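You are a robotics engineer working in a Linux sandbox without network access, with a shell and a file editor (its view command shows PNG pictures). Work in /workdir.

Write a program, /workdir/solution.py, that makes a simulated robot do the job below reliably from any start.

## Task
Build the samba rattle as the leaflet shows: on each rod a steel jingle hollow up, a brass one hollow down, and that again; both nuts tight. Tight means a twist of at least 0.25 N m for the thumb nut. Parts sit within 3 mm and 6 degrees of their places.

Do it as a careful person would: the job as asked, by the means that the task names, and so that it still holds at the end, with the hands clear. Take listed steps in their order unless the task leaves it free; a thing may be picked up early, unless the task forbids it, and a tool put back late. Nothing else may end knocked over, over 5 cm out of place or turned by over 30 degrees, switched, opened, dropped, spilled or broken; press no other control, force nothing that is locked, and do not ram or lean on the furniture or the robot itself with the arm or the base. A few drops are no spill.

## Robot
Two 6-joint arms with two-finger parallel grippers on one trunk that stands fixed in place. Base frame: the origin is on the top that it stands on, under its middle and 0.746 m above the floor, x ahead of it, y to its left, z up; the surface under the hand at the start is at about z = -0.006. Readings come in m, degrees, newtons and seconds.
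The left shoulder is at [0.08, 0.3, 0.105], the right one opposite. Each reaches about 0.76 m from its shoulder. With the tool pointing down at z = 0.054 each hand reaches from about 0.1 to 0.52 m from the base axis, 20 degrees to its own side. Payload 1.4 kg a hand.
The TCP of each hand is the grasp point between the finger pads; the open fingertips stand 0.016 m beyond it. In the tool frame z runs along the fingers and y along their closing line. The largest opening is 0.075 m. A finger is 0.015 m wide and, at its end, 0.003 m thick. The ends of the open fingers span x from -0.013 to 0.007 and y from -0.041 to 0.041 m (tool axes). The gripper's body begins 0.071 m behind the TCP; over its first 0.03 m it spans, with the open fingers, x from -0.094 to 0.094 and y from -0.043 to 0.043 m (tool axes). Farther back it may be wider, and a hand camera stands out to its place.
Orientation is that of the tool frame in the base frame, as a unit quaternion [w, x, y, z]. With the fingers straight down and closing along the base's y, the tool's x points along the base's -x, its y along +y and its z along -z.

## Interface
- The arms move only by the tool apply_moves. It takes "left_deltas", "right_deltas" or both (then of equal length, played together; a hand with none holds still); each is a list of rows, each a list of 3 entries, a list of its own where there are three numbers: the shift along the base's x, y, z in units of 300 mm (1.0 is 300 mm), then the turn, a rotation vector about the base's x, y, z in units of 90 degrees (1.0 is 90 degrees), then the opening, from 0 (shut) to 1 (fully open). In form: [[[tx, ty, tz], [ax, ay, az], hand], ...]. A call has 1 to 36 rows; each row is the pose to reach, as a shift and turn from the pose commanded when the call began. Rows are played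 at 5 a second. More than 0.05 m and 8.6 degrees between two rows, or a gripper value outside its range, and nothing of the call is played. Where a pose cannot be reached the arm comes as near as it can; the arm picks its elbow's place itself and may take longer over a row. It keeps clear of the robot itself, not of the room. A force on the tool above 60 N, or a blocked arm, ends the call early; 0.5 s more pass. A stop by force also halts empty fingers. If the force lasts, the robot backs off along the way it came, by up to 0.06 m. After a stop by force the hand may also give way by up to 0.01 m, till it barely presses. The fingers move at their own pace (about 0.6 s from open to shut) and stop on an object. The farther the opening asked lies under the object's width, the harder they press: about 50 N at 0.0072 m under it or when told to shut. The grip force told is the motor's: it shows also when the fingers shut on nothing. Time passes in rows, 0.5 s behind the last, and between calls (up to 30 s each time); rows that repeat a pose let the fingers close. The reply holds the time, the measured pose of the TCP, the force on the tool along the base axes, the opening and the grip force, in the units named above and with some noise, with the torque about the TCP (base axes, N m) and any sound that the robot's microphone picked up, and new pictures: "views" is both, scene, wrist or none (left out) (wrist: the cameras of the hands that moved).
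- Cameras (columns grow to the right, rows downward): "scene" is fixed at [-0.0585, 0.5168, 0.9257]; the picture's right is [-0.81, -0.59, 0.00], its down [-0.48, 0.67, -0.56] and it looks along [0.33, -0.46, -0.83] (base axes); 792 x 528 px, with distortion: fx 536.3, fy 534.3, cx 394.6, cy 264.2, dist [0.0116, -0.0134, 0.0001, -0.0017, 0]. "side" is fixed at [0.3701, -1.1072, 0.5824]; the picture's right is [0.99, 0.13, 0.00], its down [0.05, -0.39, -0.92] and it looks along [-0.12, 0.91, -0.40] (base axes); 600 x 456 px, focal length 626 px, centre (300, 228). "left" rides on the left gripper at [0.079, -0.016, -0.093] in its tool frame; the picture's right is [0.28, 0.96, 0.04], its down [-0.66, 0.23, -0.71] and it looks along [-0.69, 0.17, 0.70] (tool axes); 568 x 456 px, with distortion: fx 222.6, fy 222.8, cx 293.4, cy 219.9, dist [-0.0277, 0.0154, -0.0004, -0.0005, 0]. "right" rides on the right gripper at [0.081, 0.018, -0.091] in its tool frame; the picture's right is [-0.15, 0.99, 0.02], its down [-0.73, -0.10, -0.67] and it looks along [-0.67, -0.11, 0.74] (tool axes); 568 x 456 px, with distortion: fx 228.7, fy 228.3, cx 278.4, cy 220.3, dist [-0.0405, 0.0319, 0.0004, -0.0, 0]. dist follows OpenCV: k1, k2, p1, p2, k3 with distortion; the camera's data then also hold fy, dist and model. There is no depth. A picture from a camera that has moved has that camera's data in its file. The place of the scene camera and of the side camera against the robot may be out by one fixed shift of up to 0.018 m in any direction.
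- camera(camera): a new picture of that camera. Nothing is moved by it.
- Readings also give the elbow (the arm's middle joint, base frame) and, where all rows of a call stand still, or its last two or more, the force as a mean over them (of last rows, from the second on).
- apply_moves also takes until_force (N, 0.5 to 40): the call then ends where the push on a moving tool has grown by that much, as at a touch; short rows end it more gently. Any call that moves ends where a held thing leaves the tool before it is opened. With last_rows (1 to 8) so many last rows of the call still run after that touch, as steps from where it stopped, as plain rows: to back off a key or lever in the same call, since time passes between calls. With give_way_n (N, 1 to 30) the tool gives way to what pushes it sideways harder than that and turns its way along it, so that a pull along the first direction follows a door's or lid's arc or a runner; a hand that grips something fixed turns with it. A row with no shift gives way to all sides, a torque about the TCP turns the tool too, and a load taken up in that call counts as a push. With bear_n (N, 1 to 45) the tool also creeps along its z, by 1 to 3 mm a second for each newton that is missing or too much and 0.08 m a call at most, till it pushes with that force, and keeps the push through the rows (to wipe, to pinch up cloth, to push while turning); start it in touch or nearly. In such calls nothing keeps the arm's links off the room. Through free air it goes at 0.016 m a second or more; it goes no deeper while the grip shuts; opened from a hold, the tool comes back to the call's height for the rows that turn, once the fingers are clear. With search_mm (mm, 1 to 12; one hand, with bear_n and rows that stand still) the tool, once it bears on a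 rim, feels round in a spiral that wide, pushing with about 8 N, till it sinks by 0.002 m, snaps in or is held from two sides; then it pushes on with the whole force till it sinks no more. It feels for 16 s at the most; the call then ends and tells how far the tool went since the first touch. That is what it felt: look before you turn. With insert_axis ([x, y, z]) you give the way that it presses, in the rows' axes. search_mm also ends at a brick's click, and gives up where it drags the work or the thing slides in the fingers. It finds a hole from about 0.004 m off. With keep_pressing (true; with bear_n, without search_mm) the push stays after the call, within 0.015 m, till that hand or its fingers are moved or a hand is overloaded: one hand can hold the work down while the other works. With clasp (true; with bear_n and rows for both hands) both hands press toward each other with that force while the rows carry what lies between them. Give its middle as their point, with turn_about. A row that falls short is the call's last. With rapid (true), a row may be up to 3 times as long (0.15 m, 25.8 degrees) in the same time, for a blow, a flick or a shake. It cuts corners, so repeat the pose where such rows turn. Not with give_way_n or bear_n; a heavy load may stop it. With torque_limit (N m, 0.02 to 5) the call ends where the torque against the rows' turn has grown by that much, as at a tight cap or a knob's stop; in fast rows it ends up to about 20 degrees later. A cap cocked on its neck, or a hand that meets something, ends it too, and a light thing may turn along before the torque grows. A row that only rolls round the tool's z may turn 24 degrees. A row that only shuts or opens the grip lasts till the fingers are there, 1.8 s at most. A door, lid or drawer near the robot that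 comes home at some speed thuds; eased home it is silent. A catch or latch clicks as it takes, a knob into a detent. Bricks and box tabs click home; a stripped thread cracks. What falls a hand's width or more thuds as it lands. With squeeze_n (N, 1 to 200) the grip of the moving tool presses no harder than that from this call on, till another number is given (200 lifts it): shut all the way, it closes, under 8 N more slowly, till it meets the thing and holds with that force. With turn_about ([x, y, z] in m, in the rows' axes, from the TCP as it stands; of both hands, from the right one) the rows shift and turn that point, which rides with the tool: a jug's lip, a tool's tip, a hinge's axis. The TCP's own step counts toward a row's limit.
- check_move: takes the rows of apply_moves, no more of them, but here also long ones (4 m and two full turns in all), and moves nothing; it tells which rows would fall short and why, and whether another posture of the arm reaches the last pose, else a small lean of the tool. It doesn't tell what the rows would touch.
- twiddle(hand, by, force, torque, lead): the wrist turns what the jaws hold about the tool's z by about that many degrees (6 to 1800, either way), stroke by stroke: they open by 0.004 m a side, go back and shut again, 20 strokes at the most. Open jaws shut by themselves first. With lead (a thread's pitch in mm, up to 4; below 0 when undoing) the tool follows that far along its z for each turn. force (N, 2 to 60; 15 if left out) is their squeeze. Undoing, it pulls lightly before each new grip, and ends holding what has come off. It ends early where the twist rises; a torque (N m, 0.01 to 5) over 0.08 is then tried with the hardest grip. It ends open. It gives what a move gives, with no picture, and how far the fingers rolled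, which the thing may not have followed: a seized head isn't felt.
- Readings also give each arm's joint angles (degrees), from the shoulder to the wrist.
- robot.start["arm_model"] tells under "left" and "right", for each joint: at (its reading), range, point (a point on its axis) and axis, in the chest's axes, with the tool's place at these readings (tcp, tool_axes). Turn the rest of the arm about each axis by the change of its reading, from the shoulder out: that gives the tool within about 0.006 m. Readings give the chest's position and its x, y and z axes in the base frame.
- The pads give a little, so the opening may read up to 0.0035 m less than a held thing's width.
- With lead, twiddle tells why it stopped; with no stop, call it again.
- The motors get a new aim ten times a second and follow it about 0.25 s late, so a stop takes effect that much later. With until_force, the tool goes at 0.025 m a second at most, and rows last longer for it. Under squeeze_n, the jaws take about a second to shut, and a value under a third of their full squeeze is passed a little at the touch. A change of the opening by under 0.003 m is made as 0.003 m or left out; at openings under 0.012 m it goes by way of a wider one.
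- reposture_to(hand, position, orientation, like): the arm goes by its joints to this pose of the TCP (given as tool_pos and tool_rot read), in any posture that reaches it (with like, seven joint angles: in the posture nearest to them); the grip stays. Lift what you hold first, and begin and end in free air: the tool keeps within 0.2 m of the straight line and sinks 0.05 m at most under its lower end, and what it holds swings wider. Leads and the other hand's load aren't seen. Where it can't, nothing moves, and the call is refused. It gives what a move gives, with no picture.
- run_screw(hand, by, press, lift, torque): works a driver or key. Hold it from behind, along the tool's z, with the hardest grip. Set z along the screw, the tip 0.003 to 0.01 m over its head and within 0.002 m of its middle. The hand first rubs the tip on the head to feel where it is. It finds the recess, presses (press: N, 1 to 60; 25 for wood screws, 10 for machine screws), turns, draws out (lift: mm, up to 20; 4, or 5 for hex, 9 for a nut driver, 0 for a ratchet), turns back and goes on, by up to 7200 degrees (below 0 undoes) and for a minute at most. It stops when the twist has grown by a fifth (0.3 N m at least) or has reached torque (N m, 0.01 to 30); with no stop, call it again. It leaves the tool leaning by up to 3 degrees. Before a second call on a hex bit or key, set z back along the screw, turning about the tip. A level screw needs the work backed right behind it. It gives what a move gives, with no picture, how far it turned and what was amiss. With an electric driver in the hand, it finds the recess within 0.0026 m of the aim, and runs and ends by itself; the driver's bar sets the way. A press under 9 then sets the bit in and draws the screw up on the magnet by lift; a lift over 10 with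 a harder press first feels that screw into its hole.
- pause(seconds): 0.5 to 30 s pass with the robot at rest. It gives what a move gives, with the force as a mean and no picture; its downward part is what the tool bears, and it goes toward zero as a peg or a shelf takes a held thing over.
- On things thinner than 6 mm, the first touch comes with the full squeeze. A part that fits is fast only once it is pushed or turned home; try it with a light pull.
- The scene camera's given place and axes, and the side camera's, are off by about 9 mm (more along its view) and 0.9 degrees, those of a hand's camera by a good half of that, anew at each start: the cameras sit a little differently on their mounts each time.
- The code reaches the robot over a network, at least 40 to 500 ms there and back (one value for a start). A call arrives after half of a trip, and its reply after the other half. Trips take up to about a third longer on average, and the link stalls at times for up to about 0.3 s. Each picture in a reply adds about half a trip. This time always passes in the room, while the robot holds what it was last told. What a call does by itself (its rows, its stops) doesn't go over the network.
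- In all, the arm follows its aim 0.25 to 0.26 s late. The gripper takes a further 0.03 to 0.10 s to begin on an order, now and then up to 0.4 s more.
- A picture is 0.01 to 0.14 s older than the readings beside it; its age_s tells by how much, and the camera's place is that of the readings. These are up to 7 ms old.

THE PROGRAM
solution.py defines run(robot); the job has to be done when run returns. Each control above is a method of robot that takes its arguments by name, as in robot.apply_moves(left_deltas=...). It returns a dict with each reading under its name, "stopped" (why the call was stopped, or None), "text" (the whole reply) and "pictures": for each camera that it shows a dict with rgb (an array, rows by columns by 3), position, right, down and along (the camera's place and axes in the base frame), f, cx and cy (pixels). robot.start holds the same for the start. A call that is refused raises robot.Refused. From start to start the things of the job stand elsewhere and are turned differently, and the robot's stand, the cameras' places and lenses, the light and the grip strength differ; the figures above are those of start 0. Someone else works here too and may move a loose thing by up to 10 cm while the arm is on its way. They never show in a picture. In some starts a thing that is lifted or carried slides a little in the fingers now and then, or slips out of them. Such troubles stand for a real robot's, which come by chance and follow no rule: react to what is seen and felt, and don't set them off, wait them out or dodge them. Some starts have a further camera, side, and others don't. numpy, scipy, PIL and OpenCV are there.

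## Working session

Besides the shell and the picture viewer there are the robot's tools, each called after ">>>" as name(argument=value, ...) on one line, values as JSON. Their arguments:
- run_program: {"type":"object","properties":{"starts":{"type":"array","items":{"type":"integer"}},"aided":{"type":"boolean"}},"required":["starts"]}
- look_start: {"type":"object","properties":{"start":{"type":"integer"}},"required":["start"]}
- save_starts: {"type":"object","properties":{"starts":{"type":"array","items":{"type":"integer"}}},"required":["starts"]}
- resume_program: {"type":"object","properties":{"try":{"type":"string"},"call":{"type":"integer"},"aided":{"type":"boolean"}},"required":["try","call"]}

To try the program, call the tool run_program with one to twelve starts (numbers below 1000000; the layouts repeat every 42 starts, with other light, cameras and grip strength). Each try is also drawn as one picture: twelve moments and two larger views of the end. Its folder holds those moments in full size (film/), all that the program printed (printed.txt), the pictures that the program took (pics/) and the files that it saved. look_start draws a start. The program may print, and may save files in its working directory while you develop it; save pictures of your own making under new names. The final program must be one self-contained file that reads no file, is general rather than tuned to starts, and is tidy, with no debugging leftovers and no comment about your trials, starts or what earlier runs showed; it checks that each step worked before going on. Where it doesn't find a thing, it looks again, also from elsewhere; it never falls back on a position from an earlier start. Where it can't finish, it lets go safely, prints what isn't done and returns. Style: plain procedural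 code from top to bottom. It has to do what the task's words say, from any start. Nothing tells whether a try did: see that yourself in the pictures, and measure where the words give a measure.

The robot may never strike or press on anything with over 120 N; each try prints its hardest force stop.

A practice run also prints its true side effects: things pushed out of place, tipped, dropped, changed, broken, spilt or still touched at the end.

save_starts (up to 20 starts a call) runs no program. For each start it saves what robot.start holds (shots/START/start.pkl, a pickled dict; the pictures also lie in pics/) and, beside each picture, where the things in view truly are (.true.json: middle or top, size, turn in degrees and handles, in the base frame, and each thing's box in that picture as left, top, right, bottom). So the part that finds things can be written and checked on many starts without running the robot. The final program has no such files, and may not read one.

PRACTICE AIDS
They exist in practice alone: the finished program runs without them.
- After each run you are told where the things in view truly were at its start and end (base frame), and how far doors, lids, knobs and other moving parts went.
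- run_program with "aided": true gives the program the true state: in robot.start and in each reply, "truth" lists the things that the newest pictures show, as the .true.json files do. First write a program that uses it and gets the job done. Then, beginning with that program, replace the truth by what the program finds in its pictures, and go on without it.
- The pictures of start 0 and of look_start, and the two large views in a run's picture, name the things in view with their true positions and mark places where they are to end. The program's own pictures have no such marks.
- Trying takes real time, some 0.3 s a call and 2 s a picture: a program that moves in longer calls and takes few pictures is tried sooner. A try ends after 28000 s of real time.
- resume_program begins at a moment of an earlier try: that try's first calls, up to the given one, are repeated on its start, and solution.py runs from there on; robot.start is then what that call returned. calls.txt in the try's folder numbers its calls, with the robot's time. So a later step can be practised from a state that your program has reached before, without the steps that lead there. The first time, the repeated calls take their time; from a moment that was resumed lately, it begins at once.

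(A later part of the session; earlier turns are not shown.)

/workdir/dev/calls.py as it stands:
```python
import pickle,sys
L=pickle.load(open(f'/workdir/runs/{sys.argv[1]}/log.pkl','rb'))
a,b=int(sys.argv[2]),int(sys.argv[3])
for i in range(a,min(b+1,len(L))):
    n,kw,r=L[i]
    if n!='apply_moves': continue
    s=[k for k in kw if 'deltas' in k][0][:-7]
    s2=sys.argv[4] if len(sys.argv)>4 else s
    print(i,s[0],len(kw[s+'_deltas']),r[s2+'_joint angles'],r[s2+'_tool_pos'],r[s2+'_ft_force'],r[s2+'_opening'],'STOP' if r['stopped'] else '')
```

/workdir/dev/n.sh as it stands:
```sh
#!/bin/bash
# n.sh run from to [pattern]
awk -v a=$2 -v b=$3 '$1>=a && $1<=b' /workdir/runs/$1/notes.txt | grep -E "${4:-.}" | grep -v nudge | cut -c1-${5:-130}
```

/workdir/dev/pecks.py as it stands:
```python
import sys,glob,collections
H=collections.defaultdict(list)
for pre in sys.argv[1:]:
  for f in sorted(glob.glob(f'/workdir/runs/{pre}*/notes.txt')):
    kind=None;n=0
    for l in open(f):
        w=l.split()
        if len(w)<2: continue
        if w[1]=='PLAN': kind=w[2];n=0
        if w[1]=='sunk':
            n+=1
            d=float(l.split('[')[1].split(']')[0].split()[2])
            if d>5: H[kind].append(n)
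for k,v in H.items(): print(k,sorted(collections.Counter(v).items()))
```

```bash
cd /workdir && for s in 189 194 153 155 156 157 158 159; do echo == $s;  grep -E "LAY|TROUBLE|TRAVEL|sound|!!" runs/028_start$s/notes.txt | grep -v "torque grew" | cut -c1-130 | awk '{k=$2 $3 $9 $10 $11 $12 $13; if (k==p) {n++} else {if(n) print "   (+" n ")"; n=0; print}; p=k}' | head -24; done
```

```text
== 189
440 TROUBLE the hand does not get over the pin
489 TROUBLE it is not down
== 194
119 TROUBLE it is not down
151 TRAVEL [4.44 6.34 4.27 5.26]
868 LAY rail left (0, 0, 0.12) [100.    0.    4.8]
895 !! apply_moves None ["row 7 (row 7: the arm would meet the robot's body; short by 0.004 m and 0.0 degrees)"]
935 TRAVEL [4.5  6.48 4.31 5.37]
1043 TROUBLE it catches on the posts
1050 TRAVEL [4.46 6.42 4.28 5.32]
1078 TROUBLE the frame is not where it was
1120 TROUBLE it catches on the posts
1124 TRAVEL [4.43 6.39 4.25 5.3 ]
1165 TROUBLE it was put back
1203 TRAVEL [4.44 6.36 4.28 5.27]
1231 TROUBLE the frame is not where it was
1396 TRAVEL [ 4.82 10.82  4.22  5.37]
== 153
292 TROUBLE the fingers met something
358 TROUBLE it is not on the frame
403 TROUBLE the hand does not get over the pin
754 !! apply_moves stopped in row 7 (left hand): the held thing left the tool; the commanded pose is now the measured one []
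754 !! sound thud
754 TROUBLE the hand did not get there
754 TROUBLE it has to be found again
== 155
70 LAY frame left (0, 0, 5.44) [120.  20.   0.]
74 TRAVEL [3.1 3.2 3.2 3.3]
91 TRAVEL [3.01 2.98 3.1  3.09]
105 TRAVEL [2.63 2.73 3.27 2.83]
106 TRAVEL [2.37 2.98 2.34 2.82]
187 TRAVEL [3.08 3.05 3.19 3.27]
203 TRAVEL [2.84 2.9  3.68 3.28]
232 TRAVEL [3.36 4.65 2.73 3.26]
248 TRAVEL [2.76 3.05 4.43 3.17]
272 TRAVEL [2.97 2.91 2.9  3.13]
291 TRAVEL [2.59 2.84 3.03 2.8 ]
1942 TROUBLE the frame is not where it was
1948 TRAVEL [2.63 2.73 3.24 2.83]
1984 TRAVEL [2.56 3.08 2.25 2.88]
2050 TRAVEL [2.86 3.   3.16 3.26]
2066 TRAVEL [2.71 3.07 2.92 3.03]
2101 TRAVEL [2.59 2.83 2.98 3.37]
2116 TRAVEL [2.56 2.8  2.61 3.04]
2142 TRAVEL [2.93 3.21 2.77 3.21]
2157 TRAVEL [2.76 2.88 2.86 2.74]
2581 TROUBLE it is not where it was
   (+1)
2929 TRAVEL [2.79 2.88 2.99 3.1 ]
2949 TRAVEL [4.29 3.3  6.65 3.14]
== 156
285 !! apply_moves None ["row 6 (row 6: the arm would meet the robot's body; short by 0.006 m and 0.0 degrees)"]
   (+8)
452 TROUBLE the fingers met something
511 TROUBLE it is not on the frame
== 157
525 TROUBLE it did not go on
== 158
685 TROUBLE the hand does not get over the pin
== 159
426 TROUBLE it is not where it was
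```

```bash
cd /workdir && dev/n.sh 028_start189 395 520 | head -40;  python dev/calls.py 028_start189 425 442; python dev/sk.py 028_start189 3 0.8 $(dev/n.sh 028_start189 395 495 "held|on pin" | cut -d' ' -f1 | sed -n '1,5p;$p')
```

```text
396 part [-3.13  4.71  1.74 -0.25  1.83 -0.35] 0.86
401 part [ 0.13 -0.25  0.25 -0.33 -1.18  0.18] 0.88
405 gripped 42.4 57.9 [-0.54  0.    5.49]
409 held [-0.16  0.19  0.9  -0.03  0.61  0.02] 0.7 0.76
409 frame [ 1.39  0.62  0.09 -0.02 -0.26  0.17] 0.69
411 held [-0.07  0.26  0.72  0.09  1.07  0.02] 0.7 0.77
411 frame [-0.03 -0.18  0.3   0.08 -0.26 -0.08] 0.7
411 miss [ 3.53 -0.93 -6.46] -0.0
420 held [ 0.36  0.19  0.16 -0.05  1.05  0.01] 1.0 0.76
420 frame [ 3.17 -0.68  0.2   0.07 -0.34 -0.48] 0.72
420 miss [ 4.97 -0.92 -0.84] -0.0
428 held [ 0.26  0.16  0.35 -0.    0.84  0.02] 0.6 0.81
428 frame [ 4.95 -0.94  0.19 -0.05 -0.78 -1.12] 0.77
428 miss [ 5.37 -0.65 -1.11] -0.0
434 held [ 0.37  0.21  0.2  -0.09  0.89  0.01] 0.5 0.82
434 frame [ 3.71 -0.66  0.46  0.1  -0.32 -0.6 ] 0.7
434 miss [ 5.1  -0.98 -0.68] -0.0
440 TROUBLE the hand does not get over the pin
472 frame [ 3.23 -0.32 -0.2   0.14 -0.26 -1.61] 0.68
474 held [-0.28  0.22  1.08 -0.1  -0.   -0.02] 0.2 0.86
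474 frame [ 0.16 -0.27 -0.06 -0.05 -0.19  0.1 ] 0.68
476 held [ 0.07  0.1   0.82  0.05 -0.1   0.03] 0.4 0.82
476 frame [ 0.24 -0.03 -0.16 -0.12 -0.02 -0.05] 0.6
476 miss [ 0.62  1.44 -8.01] -0.0
482 held [ 0.07  0.1   0.82  0.05 -0.1   0.03] 1.9 0.8
482 frame [ 0.2   0.05  0.52 -0.03 -0.05  0.04] 0.58
482 miss [ 0.26 -0.1   0.25] -0.0
484 held [ 0.2   0.21  0.45  0.03  0.1  -0.01] 5.7 0.79
484 frame [-1.67  0.13  0.3  -0.03  0.06  0.19] 0.55
484 sunk [ 0.68  0.16 10.05] [-0.4, 0.7, 0.1]
485 down [-0.08  0.04 23.9 ] [0.8, 0.3, 5.2]
489 frame [-4.19 -7.26 -0.36  0.14 -0.82  0.29] 0.65
489 on pin [-1.31  0.93  4.06 -0.    1.23  0.01] 0.62
489 TROUBLE it is not down
425 l 2 [8.6, -1.2, 0.0, 117.0, 63.2, 86.6, -2.3] [0.2775, 0.2587, 0.0756] [-0.6, -0.3, 1.4] 0.0424 
426 l 2 [8.6, -1.2, 0.0, 117.0, 63.7, 86.6, -2.4] [0.2754, 0.2593, 0.076] [-1.0, 0.0, 0.8] 0.0424 
427 l 2 [8.7, -1.2, 0.0, 116.9, 63.6, 86.6, -2.3] [0.2762, 0.2586, 0.0758] [-1.7, 0.3, 2.7] 0.0424 
429 l 3 [8.6, -0.2, 0.0, 116.1, 63.8, 86.6, -2.3] [0.2794, 0.2586, 0.076] [-1.6, 1.0, 2.7] 0.0424 
430 l 2 [8.6, -0.2, 0.0, 116.1, 63.8, 86.6, -2.3] [0.2794, 0.2586, 0.076] [-1.6, -0.5, 1.2] 0.0424 
431 l 2 [8.5, -0.2, 0.0, 116.0, 63.7, 86.5, -2.4] [0.28, 0.2587, 0.0758] [-1.1, -1.1, 2.6] 0.0424 
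432 l 2 [8.6, -0.2, 0.0, 116.0, 63.7, 86.6, -2.3] [0.2801, 0.2587, 0.0758] [-1.1, -0.6, 3.1] 0.0424 
433 l 2 [8.4, -0.1, 0.0, 116.0, 63.5, 86.5, -2.5] [0.2816, 0.2587, 0.0758] [-1.9, -1.1, 0.7] 0.0424 
435 l 3 [8.5, 1.8, 0.0, 114.6, 62.2, 86.5, -2.4] [0.2926, 0.2569, 0.0727] [-2.2, 0.2, -0.4] 0.0424 
436 l 3 [8.7, 1.6, 0.0, 114.8, 62.3, 86.5, -2.4] [0.2909, 0.2563, 0.0726] [2.0, -0.2, 1.1] 0.0424 
437 l 3 [8.4, 0.7, 0.0, 114.9, 62.9, 86.5, -2.5] [0.2887, 0.258, 0.0759] [3.4, -0.6, 0.8] 0.0424 
438 l 2 [8.4, 0.7, 0.0, 114.9, 63.6, 86.1, -2.5] [0.2858, 0.2573, 0.0762] [-1.4, 0.2, -0.1] 0.0424 
439 l 3 [8.5, 0.7, 0.0, 114.9, 63.1, 86.4, -2.5] [0.2876, 0.2575, 0.0761] [-0.7, -0.5, -0.4] 0.0424 
440 l 2 [8.5, 0.7, 0.0, 114.9, 63.4, 86.3, -2.5] [0.2864, 0.2573, 0.0761] [0.0, -0.3, 0.3] 0.0424 
441 l 6 [8.7, -0.3, 0.0, 105.7, 73.6, 86.4, -2.4] [0.2872, 0.2565, 0.121] [-0.7, -0.7, -1.3] 0.0424 
442 l 4 [8.5, -0.2, 0.0, 100.2, 79.1, 86.3, -2.4] [0.2867, 0.2573, 0.145] [-0.9, 0.2, -0.2] 0.0424 
```

View /tmp/a.png

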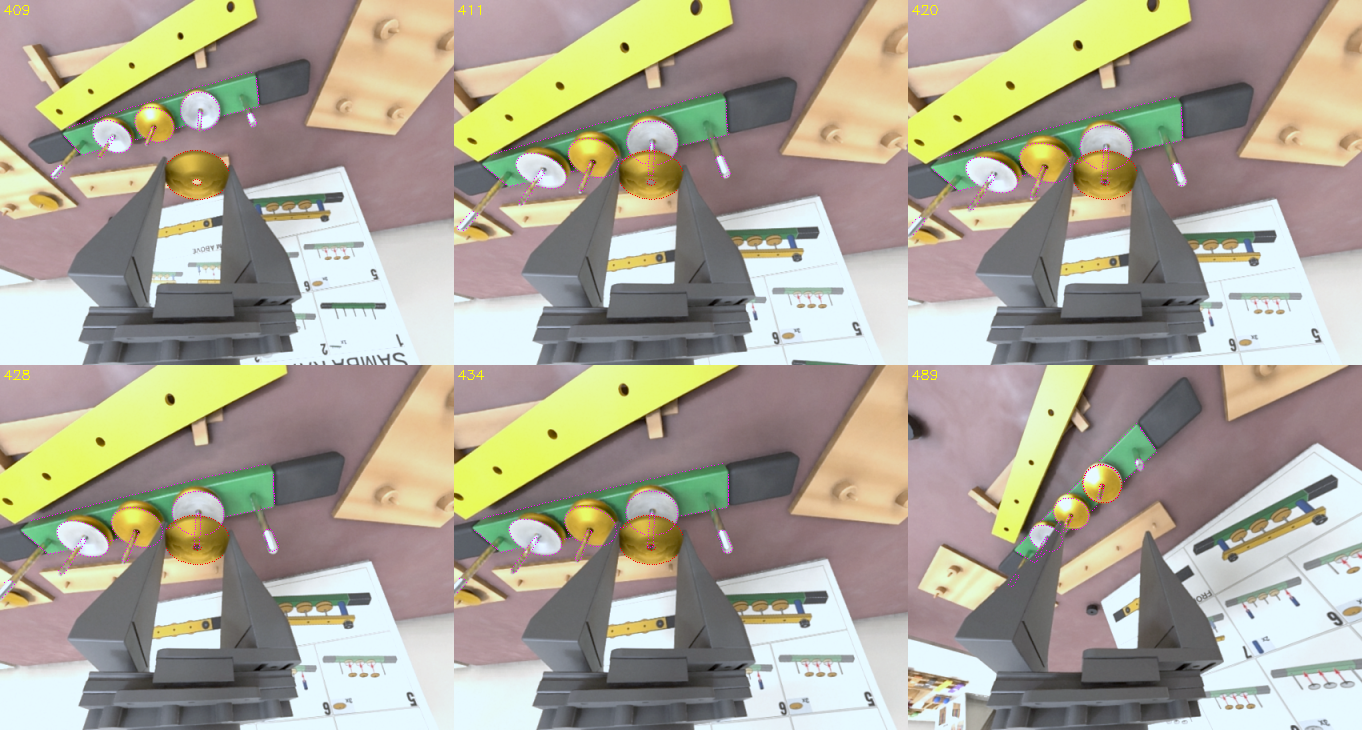

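```bash
cd /workdir && python dev/calls.py 028_start189 410 424; dev/n.sh 028_start153 365 404 | head -20; dev/n.sh 028_start158 640 686 | tail -16; python dev/sk.py 028_start189 4 3 190,150,300,270 411 420 428 434
```

```text
410 l 12 [8.5, -3.2, 0.0, 117.5, 65.0, 86.5, -2.5] [0.2687, 0.2604, 0.082] [-0.1, -0.1, 1.4] 0.0424 
412 l 3 [8.8, -2.6, 0.0, 118.4, 64.1, 86.6, -2.1] [0.2672, 0.2597, 0.0757] [0.2, -0.9, 5.6] 0.0424 
413 l 3 [8.8, -2.1, 0.0, 118.0, 64.2, 86.6, -2.2] [0.2689, 0.2593, 0.0758] [-2.2, 0.3, 4.0] 0.0424 
414 l 3 [8.7, -2.1, 0.0, 117.9, 63.8, 86.6, -2.3] [0.2707, 0.2593, 0.0758] [0.8, -1.0, 4.9] 0.0424 
415 l 2 [8.8, -2.1, 0.0, 117.9, 63.8, 86.6, -2.3] [0.2707, 0.2591, 0.0757] [-0.2, 0.6, 3.5] 0.0424 
416 l 2 [8.8, -2.1, 0.0, 117.9, 63.8, 86.6, -2.3] [0.2708, 0.2591, 0.0757] [-1.0, -0.4, 4.2] 0.0424 
417 l 2 [8.8, -2.1, 0.0, 117.9, 63.8, 86.6, -2.3] [0.2709, 0.259, 0.0757] [-0.5, 0.2, 4.9] 0.0424 
418 l 2 [8.8, -2.1, 0.0, 117.9, 63.7, 86.6, -2.3] [0.271, 0.259, 0.0757] [0.4, 0.9, 4.4] 0.0424 
419 l 2 [8.8, -2.1, 0.0, 117.9, 63.7, 86.6, -2.3] [0.2711, 0.2589, 0.0757] [-0.9, 0.9, 3.7] 0.0424 
421 l 3 [8.6, -0.9, 0.0, 116.7, 63.0, 86.6, -2.3] [0.2796, 0.2582, 0.0757] [-2.1, 0.2, 1.1] 0.0424 
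422 l 3 [8.8, -1.3, 0.0, 117.0, 62.9, 86.6, -2.3] [0.2788, 0.258, 0.0755] [0.2, -0.4, 3.2] 0.0424 
423 l 2 [8.6, -1.3, 0.0, 117.0, 63.0, 86.6, -2.3] [0.279, 0.2585, 0.0758] [2.4, -1.2, 0.7] 0.0424 
424 l 3 [8.8, -1.2, 0.0, 117.0, 63.0, 86.6, -2.3] [0.2783, 0.2582, 0.0755] [-1.0, 0.3, 2.9] 0.0424 
365 part [-1.51 -0.09  0.31  0.03  0.08  0.  ] 0.17
368 gripped 42.6 56.3 [0.21 0.   7.2 ]
372 held [-0.43 -0.03 -0.2  -0.08  1.72  0.06] 1.9 0.6
372 frame [-0.87 -0.53  1.23 -0.35 -0.37 -0.36] 0.49
374 held [-0.43 -0.03 -0.2  -0.08  1.72  0.06] 1.9 0.57
374 frame [-0.61  1.57  0.02 -0.13  0.15  0.18] 0.38
374 miss [  1.65   2.69 -10.89] 0.0
383 held [-0.43 -0.03 -0.2  -0.08  1.72  0.06] 2.5 0.52
383 frame [ 0.04  0.44  0.13 -0.14 -0.28 -0.16] 0.49
383 miss [0.65 2.6  1.87] 0.0
392 held [-0.43 -0.03 -0.2  -0.08  1.72  0.06] 2.8 0.56
392 frame [ 0.23  0.55 -0.46  0.08 -0.07  0.13] 0.39
392 miss [ 2.21  1.92 -1.51] 0.0
401 held [-0.43 -0.03 -0.2  -0.08  1.72  0.06] 3.3 0.49
401 frame [ 0.12  0.64 -0.33  0.22 -0.39  0.13] 0.42
401 miss [2.54 1.67 0.98] 0.0
403 TROUBLE the hand does not get over the pin
648 held [-1.28  0.11 -0.67 -0.82  0.52 -8.77] 6.5 0.84
648 frame [ 0.18 -0.09 -1.79 -0.42  0.42  0.02] 0.69
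648 sunk [ 2.27 -0.3   0.36] [-1.9, 2.4, 4.1]
650 held [-1.3   0.13 -0.63 -0.81  0.39 -8.98] 5.7 0.86
650 frame [ 0.03 -0.08 -1.35 -0.48  0.37 -0.03] 0.69
650 miss [ 1.83 -3.01  2.96] -0.0
659 held [-1.3   0.13 -0.63 -0.81  0.39 -8.98] 5.9 0.85
659 frame [-0.    0.06 -1.99 -0.48  0.47 -0.05] 0.71
659 miss [ 2.07 -3.22  3.25] -0.0
668 held [-1.3   0.13 -0.63 -0.81  0.39 -8.98] 5.9 0.85
668 frame [-0.    0.   -1.95 -0.49  0.46  0.  ] 0.71
668 miss [ 2.05 -3.21  3.3 ] -0.0
677 held [-1.3   0.13 -0.63 -0.81  0.39 -8.98] 5.9 0.85
677 frame [ 0.03 -0.02 -1.95 -0.5   0.42  0.  ] 0.67
677 miss [ 2.04 -3.21  3.33] -0.0
685 TROUBLE the hand does not get over the pin
```

View /tmp/a.png

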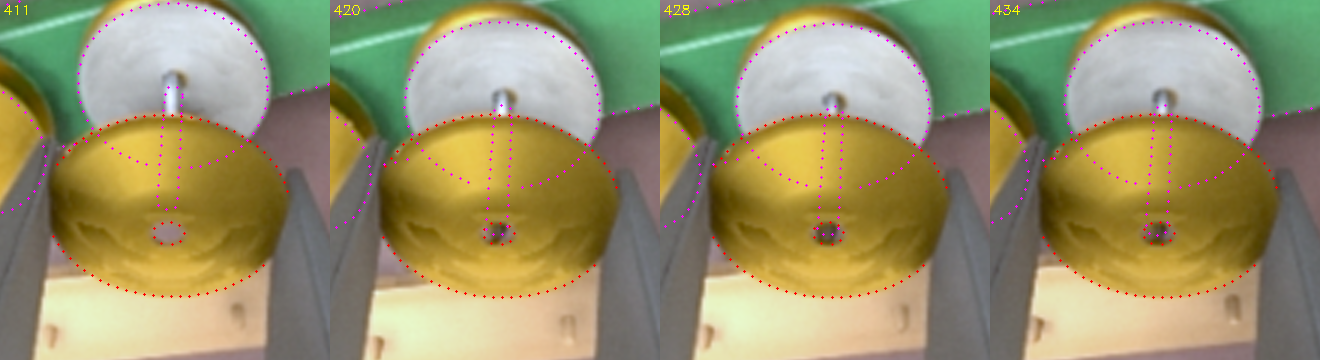

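```bash
cd /workdir && python dev/calls.py 028_start158 644 662; grep -E "^65[1-8] nudge" runs/028_start158/notes.txt; python dev/calls.py 028_start153 373 392;  grep -E "^3(7[5-9]|8[0-9]) nudge" runs/028_start153/notes.txt; python dev/pecks.py 028; dev/n.sh 028_start189 55 395 sunk
```

```text
644 l 3 [52.2, 41.4, 0.0, 51.0, 87.5, 89.8, -2.0] [0.3047, -0.0143, 0.1123] [1.9, -2.5, 1.6] 0.0234 
645 l 2 [52.2, 41.4, 0.0, 51.0, 87.6, 89.7, -2.0] [0.3038, -0.0142, 0.1121] [0.7, 0.6, -0.2] 0.0234 
647 l 6 [52.2, 42.5, 0.0, 50.5, 88.1, 89.7, -2.0] [0.3043, -0.0139, 0.107] [-1.9, 2.4, 4.1] 0.0234 
649 l 7 [52.1, 42.1, 0.0, 50.7, 87.6, 89.7, -2.0] [0.3053, -0.0147, 0.1091] [3.1, -4.9, 1.6] 0.0234 
651 l 2 [52.1, 42.2, 0.0, 50.7, 87.7, 89.7, -2.0] [0.3052, -0.0145, 0.1082] [-1.2, 1.0, -1.3] 0.0234 
652 l 2 [52.2, 42.1, 0.0, 50.8, 87.6, 89.7, -2.0] [0.3051, -0.0147, 0.1082] [1.1, -0.1, 0.3] 0.0234 
653 l 2 [52.2, 42.1, 0.0, 50.8, 87.6, 89.7, -2.0] [0.305, -0.0147, 0.1081] [0.6, -0.1, -0.4] 0.0234 
654 l 2 [52.2, 42.1, 0.0, 50.8, 87.6, 89.7, -2.0] [0.305, -0.0147, 0.1081] [0.4, 0.3, 0.0] 0.0234 
655 l 2 [52.2, 42.1, 0.0, 50.8, 87.6, 89.7, -2.0] [0.305, -0.0147, 0.1081] [0.1, -0.9, 0.8] 0.0234 
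656 l 2 [52.2, 42.1, 0.0, 50.8, 87.6, 89.7, -2.0] [0.305, -0.0147, 0.1081] [0.1, -0.4, -0.7] 0.0234 
657 l 2 [52.2, 42.1, 0.0, 50.8, 87.6, 89.7, -2.0] [0.305, -0.0147, 0.1081] [0.6, -0.1, 0.4] 0.0234 
658 l 2 [52.2, 42.1, 0.0, 50.8, 87.6, 89.7, -2.0] [0.305, -0.0147, 0.1081] [0.0, -0.2, -0.2] 0.0234 
660 l 2 [52.2, 42.1, 0.0, 50.8, 87.6, 89.7, -2.0] [0.305, -0.0147, 0.1081] [0.7, -0.1, 0.5] 0.0234 
661 l 2 [52.2, 42.1, 0.0, 50.8, 87.6, 89.7, -2.0] [0.305, -0.0147, 0.1081] [0.6, -0.6, -0.3] 0.0234 
662 l 2 [52.2, 42.1, 0.0, 50.8, 87.6, 89.7, -2.0] [0.305, -0.0147, 0.1081] [0.0, 0.1, 0.1] 0.0234 
373 r 11 [64.2, 54.3, 0.0, 38.2, 50.4, 90.0, 1.8] [0.3159, 0.2335, 0.0896] [-2.1, -3.5, -1.7] 0.0426 
375 r 3 [64.6, 54.8, 0.0, 39.5, 48.0, 90.0, 1.8] [0.3149, 0.2395, 0.0812] [0.7, 0.0, 1.1] 0.0426 
376 r 2 [64.5, 55.2, 0.0, 39.2, 48.4, 90.3, 1.8] [0.3157, 0.2384, 0.0787] [0.2, 0.3, 1.1] 0.0426 
377 r 3 [64.5, 55.4, 0.0, 38.7, 48.8, 90.3, 1.8] [0.3155, 0.2382, 0.0791] [1.5, 3.4, 1.2] 0.0426 
378 r 2 [64.5, 55.4, 0.0, 38.7, 48.8, 90.3, 1.8] [0.3155, 0.2382, 0.079] [1.1, 2.2, 1.4] 0.0426 
379 r 2 [64.5, 55.3, 0.0, 38.7, 49.4, 90.3, 1.8] [0.3146, 0.236, 0.0786] [-0.8, -3.4, -1.5] 0.0426 
380 r 3 [64.5, 55.4, 0.0, 38.7, 48.4, 90.2, 1.8] [0.3166, 0.2391, 0.0794] [1.7, 3.8, 2.0] 0.0426 
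381 r 3 [64.5, 55.2, 0.0, 39.2, 48.1, 90.3, 1.8] [0.3166, 0.239, 0.0793] [0.5, 3.2, 3.1] 0.0426 
382 r 3 [64.5, 55.0, 0.0, 39.5, 49.0, 90.3, 1.8] [0.3143, 0.2352, 0.0776] [-3.0, -7.7, -1.0] 0.0426 
384 r 3 [64.4, 55.4, 0.0, 38.6, 50.0, 90.2, 1.8] [0.3153, 0.2337, 0.0776] [-2.1, -5.5, -1.2] 0.0426 
385 r 3 [64.5, 56.2, 0.0, 37.4, 50.8, 90.3, 1.8] [0.3142, 0.2346, 0.0761] [-2.5, -4.1, -0.8] 0.0426 
386 r 3 [64.4, 56.6, 0.0, 36.6, 51.1, 90.2, 1.8] [0.3159, 0.2349, 0.0755] [-1.9, -2.4, -0.8] 0.0426 
387 r 4 [64.4, 57.0, 0.0, 36.4, 51.1, 89.7, 1.8] [0.3145, 0.236, 0.0735] [-1.1, -1.5, -0.3] 0.0426 
388 r 3 [64.3, 57.0, 0.0, 36.0, 51.1, 90.0, 1.8] [0.3166, 0.2363, 0.076] [-0.5, -0.7, -1.6] 0.0426 
389 r 3 [64.3, 56.9, 0.0, 35.1, 51.0, 90.3, 1.8] [0.3185, 0.2389, 0.0826] [1.5, 2.9, 0.1] 0.0426 
390 r 3 [64.5, 56.4, 0.0, 36.4, 50.5, 90.3, 1.8] [0.3155, 0.238, 0.0797] [1.6, 1.9, 0.1] 0.0426 
391 r 3 [64.4, 56.0, 0.0, 36.9, 50.9, 89.7, 1.7] [0.314, 0.2355, 0.0806] [-0.9, -2.0, -1.3] 0.0426 
376 nudge [-0.    0.15  0.    0.43  0.32  0.  ] [-0.04  0.37 -0.32  0.39  0.27 -0.02] [ 0.13  0.27  0.12 -0.49  0.04 -0.09]
377 nudge [ 0.   -0.    0.    0.32  0.    0.  ] [ 0.01  0.18 -0.49  0.42  0.03  0.01] [ 0.12  0.24  0.1  -0.44  0.03 -0.08]
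378 nudge [-0.   -0.    0.    0.26  0.    0.  ] [ 0.    0.01  0.   -0.    0.    0.  ] [ 0.11  0.21  0.09 -0.18  0.03 -0.07]
379 nudge [-0.   -0.    0.    0.26  0.    0.  ] [-0.01 -0.09  0.02  0.61 -0.02 -0.01] [ 0.1   0.19  0.08 -0.16  0.03 -0.07]
380 nudge [ 0.    0.    0.   -0.36  0.    0.  ] [-0.06  0.1   0.01 -0.98 -0.04 -0.  ] [ 0.09  0.17  0.08 -0.14  0.02 -0.06]
381 nudge [ 0.   -0.    0.    0.57  0.    0.  ] [ 0.01 -0.22  0.47 -0.32  0.05  0.01] [ 0.08  0.16  0.07  0.75  0.02 -0.05]
382 nudge [ 0.   -0.12  0.    0.53  0.    0.  ] [ 0.04 -0.2   0.31  0.92  0.   -0.01] [ 0.07  0.14  0.06  0.68  0.02 -0.05]
387 nudge [-0.   -0.23  0.   -0.53 -0.19  0.  ] [ 0.02  0.34 -0.22  0.02 -0.52  0.03] [ 0.05  0.24 -0.81  0.69  0.01 -0.03]
388 nudge [-0.   -0.46  0.   -0.4   0.28  0.  ] [-0.08 -0.01 -0.4   0.01  0.3  -0.02] [ 0.04 -0.22 -0.73  0.28  0.01 -0.03]
389 nudge [-0.   -0.28  0.   -0.11  0.11  0.  ] [ 0.02 -0.08 -0.9  -0.11  0.3   0.03] [ 0.04 -0.41 -0.41  0.25  0.01 -0.03]
steel [(1, 59), (2, 1)]
brass [(1, 54), (2, 1), (3, 2), (4, 2), (18, 1)]
sleeve [(1, 18), (2, 1), (4, 1)]
rail [(1, 9), (2, 1), (4, 1), (6, 1)]
nut [(1, 17), (4, 1), (14, 1), (17, 1)]
81 sunk [ 0.61 -0.2  10.24] [-0.3, -0.5, 0.3]
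105 sunk [ 0.27 -0.29  9.86] [-0.6, 0.8, 0.6]
127 sunk [0.42 0.08 8.4 ] [0.0, 1.4, 1.6]
163 sunk [-0.29  0.36  9.23] [-0.5, -0.5, 0.3]
188 sunk [ 0.21  0.34 10.84] [-0.8, 0.5, 0.5]
220 sunk [1.14 0.64 9.15] [-0.7, 0.6, 0.4]
266 sunk [ 0.14 -0.03 10.15] [-1.8, 0.9, -0.6]
312 sunk [ 0.31 -0.1   9.42] [0.2, 0.0, -0.5]
343 sunk [0.95 0.45 7.97] [-0.8, -0.1, 0.3]
388 sunk [ 0.35 -0.14  9.3 ] [-0.8, -0.3, -0.2]
```

```bash
cd /workdir && wc -l src/*.py && cat src/30_move.py
```

```text
  102 src/10_base.py
  103 src/20_arm.py
  119 src/30_move.py
  144 src/40_camera.py
  163 src/42_parts.py
   54 src/45_rough.py
   73 src/47_fine.py
   38 src/48_table.py
  187 src/50_find.py
  308 src/60_plan.py
  385 src/70_work.py
  127 src/80_nuts.py
   48 src/90_run.py
 1851 total


# ---------------------------------------------------------------- moving

def rows_for(arm, path):
    start = chain(arm, arm.aim)[0]
    steps = [step_between(start, chain(arm, joints)[0]) for joints in path]
    for before, step in zip(steps, steps[1:]):
        if norm(step[3:] - before[3:]) > np.pi:    # the turn goes on past half a circle
            step[3:] -= 2 * np.pi * unit(step[3:])
    return [[(step[:3] / 0.3).tolist(), (step[3:] / (np.pi / 2)).tolist(), float(arm.grip / FULL_OPENING)]
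            for step in steps]


def filled_in(arm, waypoints, stride):
    """A joint path from the present aim through the waypoints, in steps that fit a row."""
    path = [arm.aim]
    for goal in waypoints:
        start = path[-1]
        speeds = np.array([jacobian(arm, joints) @ (goal - start) for joints in np.linspace(start, goal, 3)])
        count = int(max(norm(speeds[:, :3]).max() / stride, norm(speeds[:, 3:]).max() / (8 * DEG))) + 1
        path.extend(np.linspace(start, goal, count + 1)[1:])
    return path[1:]


def follow(arm, waypoints, stride=35 * MM, press=None, **options):
    """Send the arm's aim through these joint angles. False if it was stopped or fell short.

    In touch with something, the tool presses down with so many newtons. In free air, where the
    joints come to rest tells what else drags on them, and the next aims allow for that.
    """
    aims = [joints + arm.drag - (press or 0) * jacobian(arm, joints)[2] / STIFFNESS for joints in waypoints]
    low, high = arm.limits[:, 0] + 0.4 * DEG, arm.limits[:, 1] - 0.4 * DEG
    if np.abs(arm.aim - arm.aim.clip(low, high)).max() > 0.1 * DEG:
        aims.insert(0, arm.aim.clip(low + 2 * DEG, high - 2 * DEG))
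    path = filled_in(arm, np.clip(aims, low, high), stride)
    path = np.clip(path + path[-1:], low, high)
    for part in np.array_split(path, (len(path) + 19) // 20):
        reply = arm.robot.apply_moves(**{arm.side + "_deltas": rows_for(arm, part)}, **options)
        take_readings(arm, reply)
        take_readings(arm.other, reply)
        if reply["stopped"] or "out of reach" in reply["text"]:
            arm.aim, arm.other.aim = arm.joints, arm.other.joints
            return False
        arm.aim = part[-1]
    if press is None:
        lag = arm.aim - arm.joints
        arm.drag = np.clip(0.9 * arm.drag, lag - FRICTION, lag + FRICTION).clip(-MOST_DRAG, MOST_DRAG)
    return True


def correct_aim(arm):
    """If a bent arm lags far behind with nothing pulling on it, the robot has changed its aim."""
    if arm.joints[2] > 60 * DEG and norm(arm.reply[arm.side + "_torque"]) < 0.12:
        arm.aim = arm.joints + arm.drag + np.clip(arm.aim - arm.joints - arm.drag, -FRICTION, FRICTION)


def lead(change):
    """How far the aim must run ahead for the joints to make this change against their friction."""
    return FRICTION * np.clip(change / (0.15 * DEG), -1, 1)


def straight(arm, goal, stride=12 * MM, **options):
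    """Move the tool along a straight line, as far as that is within reach."""
    start, path = tool_now(arm), [arm.joints]
    step = step_between(start, goal)
    count = int(max(norm(step[:3]) / (15 * MM), norm(step[3:]) / (7 * DEG))) + 1
    for share in np.linspace(0, 1, count + 1)[1:]:
        joints = joints_for(arm, nudged(start, step * share), path[-1], margin=0)
        if joints is None:
            break
        path.append(joints)
    leads = [lead((b - a) * count) for a, b in zip(path, path[1:])] or [0]
    aims = [joints + ahead for joints, ahead in zip(path, leads[:1] + leads)]
    return follow(arm, aims, stride, **options) and len(path) > count


def nudge(arm, change, **options):
    """Change some joints a little, while friction keeps the others still."""
    return follow(arm, [arm.joints + change + FRICTION * np.sign(change)], 4 * MM, **options)


def sink(arm, point, distance):
    """Lower a point of the tool by the shoulder alone, which keeps it best on its line."""
    return nudge(arm, -distance / jacobian(arm, arm.joints, point)[2, 1] * np.eye(6)[1], press=0)


def bring(arm, point, target, tolerance):
    """Bring a point of the tool over a target, and about to its height."""
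    axes = tool_now(arm)[:3, :3]
    for _ in range(8):
        miss = target - carry(tool_now(arm), point)
        if norm(miss[:2]) < tolerance and abs(miss[2]) < 1.5 * MM:
            return True
        if norm(miss[:2]) > 2.5 * MM or abs(miss[2]) > 10 * MM:
            straight(arm, pose(target - axes @ point, axes))
        else:
            used = [0, 1, 0, 1, 1, 0] if np.sin(arm.joints[4]) > 0.64 else [1, 1, 1, 0, 0, 0]
            levers = jacobian(arm, arm.joints, point)[:3] * used
            change = np.linalg.pinv(levers) @ miss
            needed = np.abs(change) * norm(levers.T) > np.where(np.eye(6)[1], MM, 0.6 * tolerance)
            before = arm.joints  # dev
            nudge(arm, change * needed)
            note("nudge", change * needed / DEG, (arm.joints - before) / DEG, arm.drag / DEG)  # dev
    return False


def set_grip(arm, opening, press=0):
    arm.grip = float(np.clip(opening, 0, FULL_OPENING))
    follow(arm, [arm.joints] * 3, press=press)


def holding(arm):
    return arm.opening > arm.grip + 2 * MM


def require(condition, trouble):
    if not condition:
        raise RuntimeError(trouble)
```

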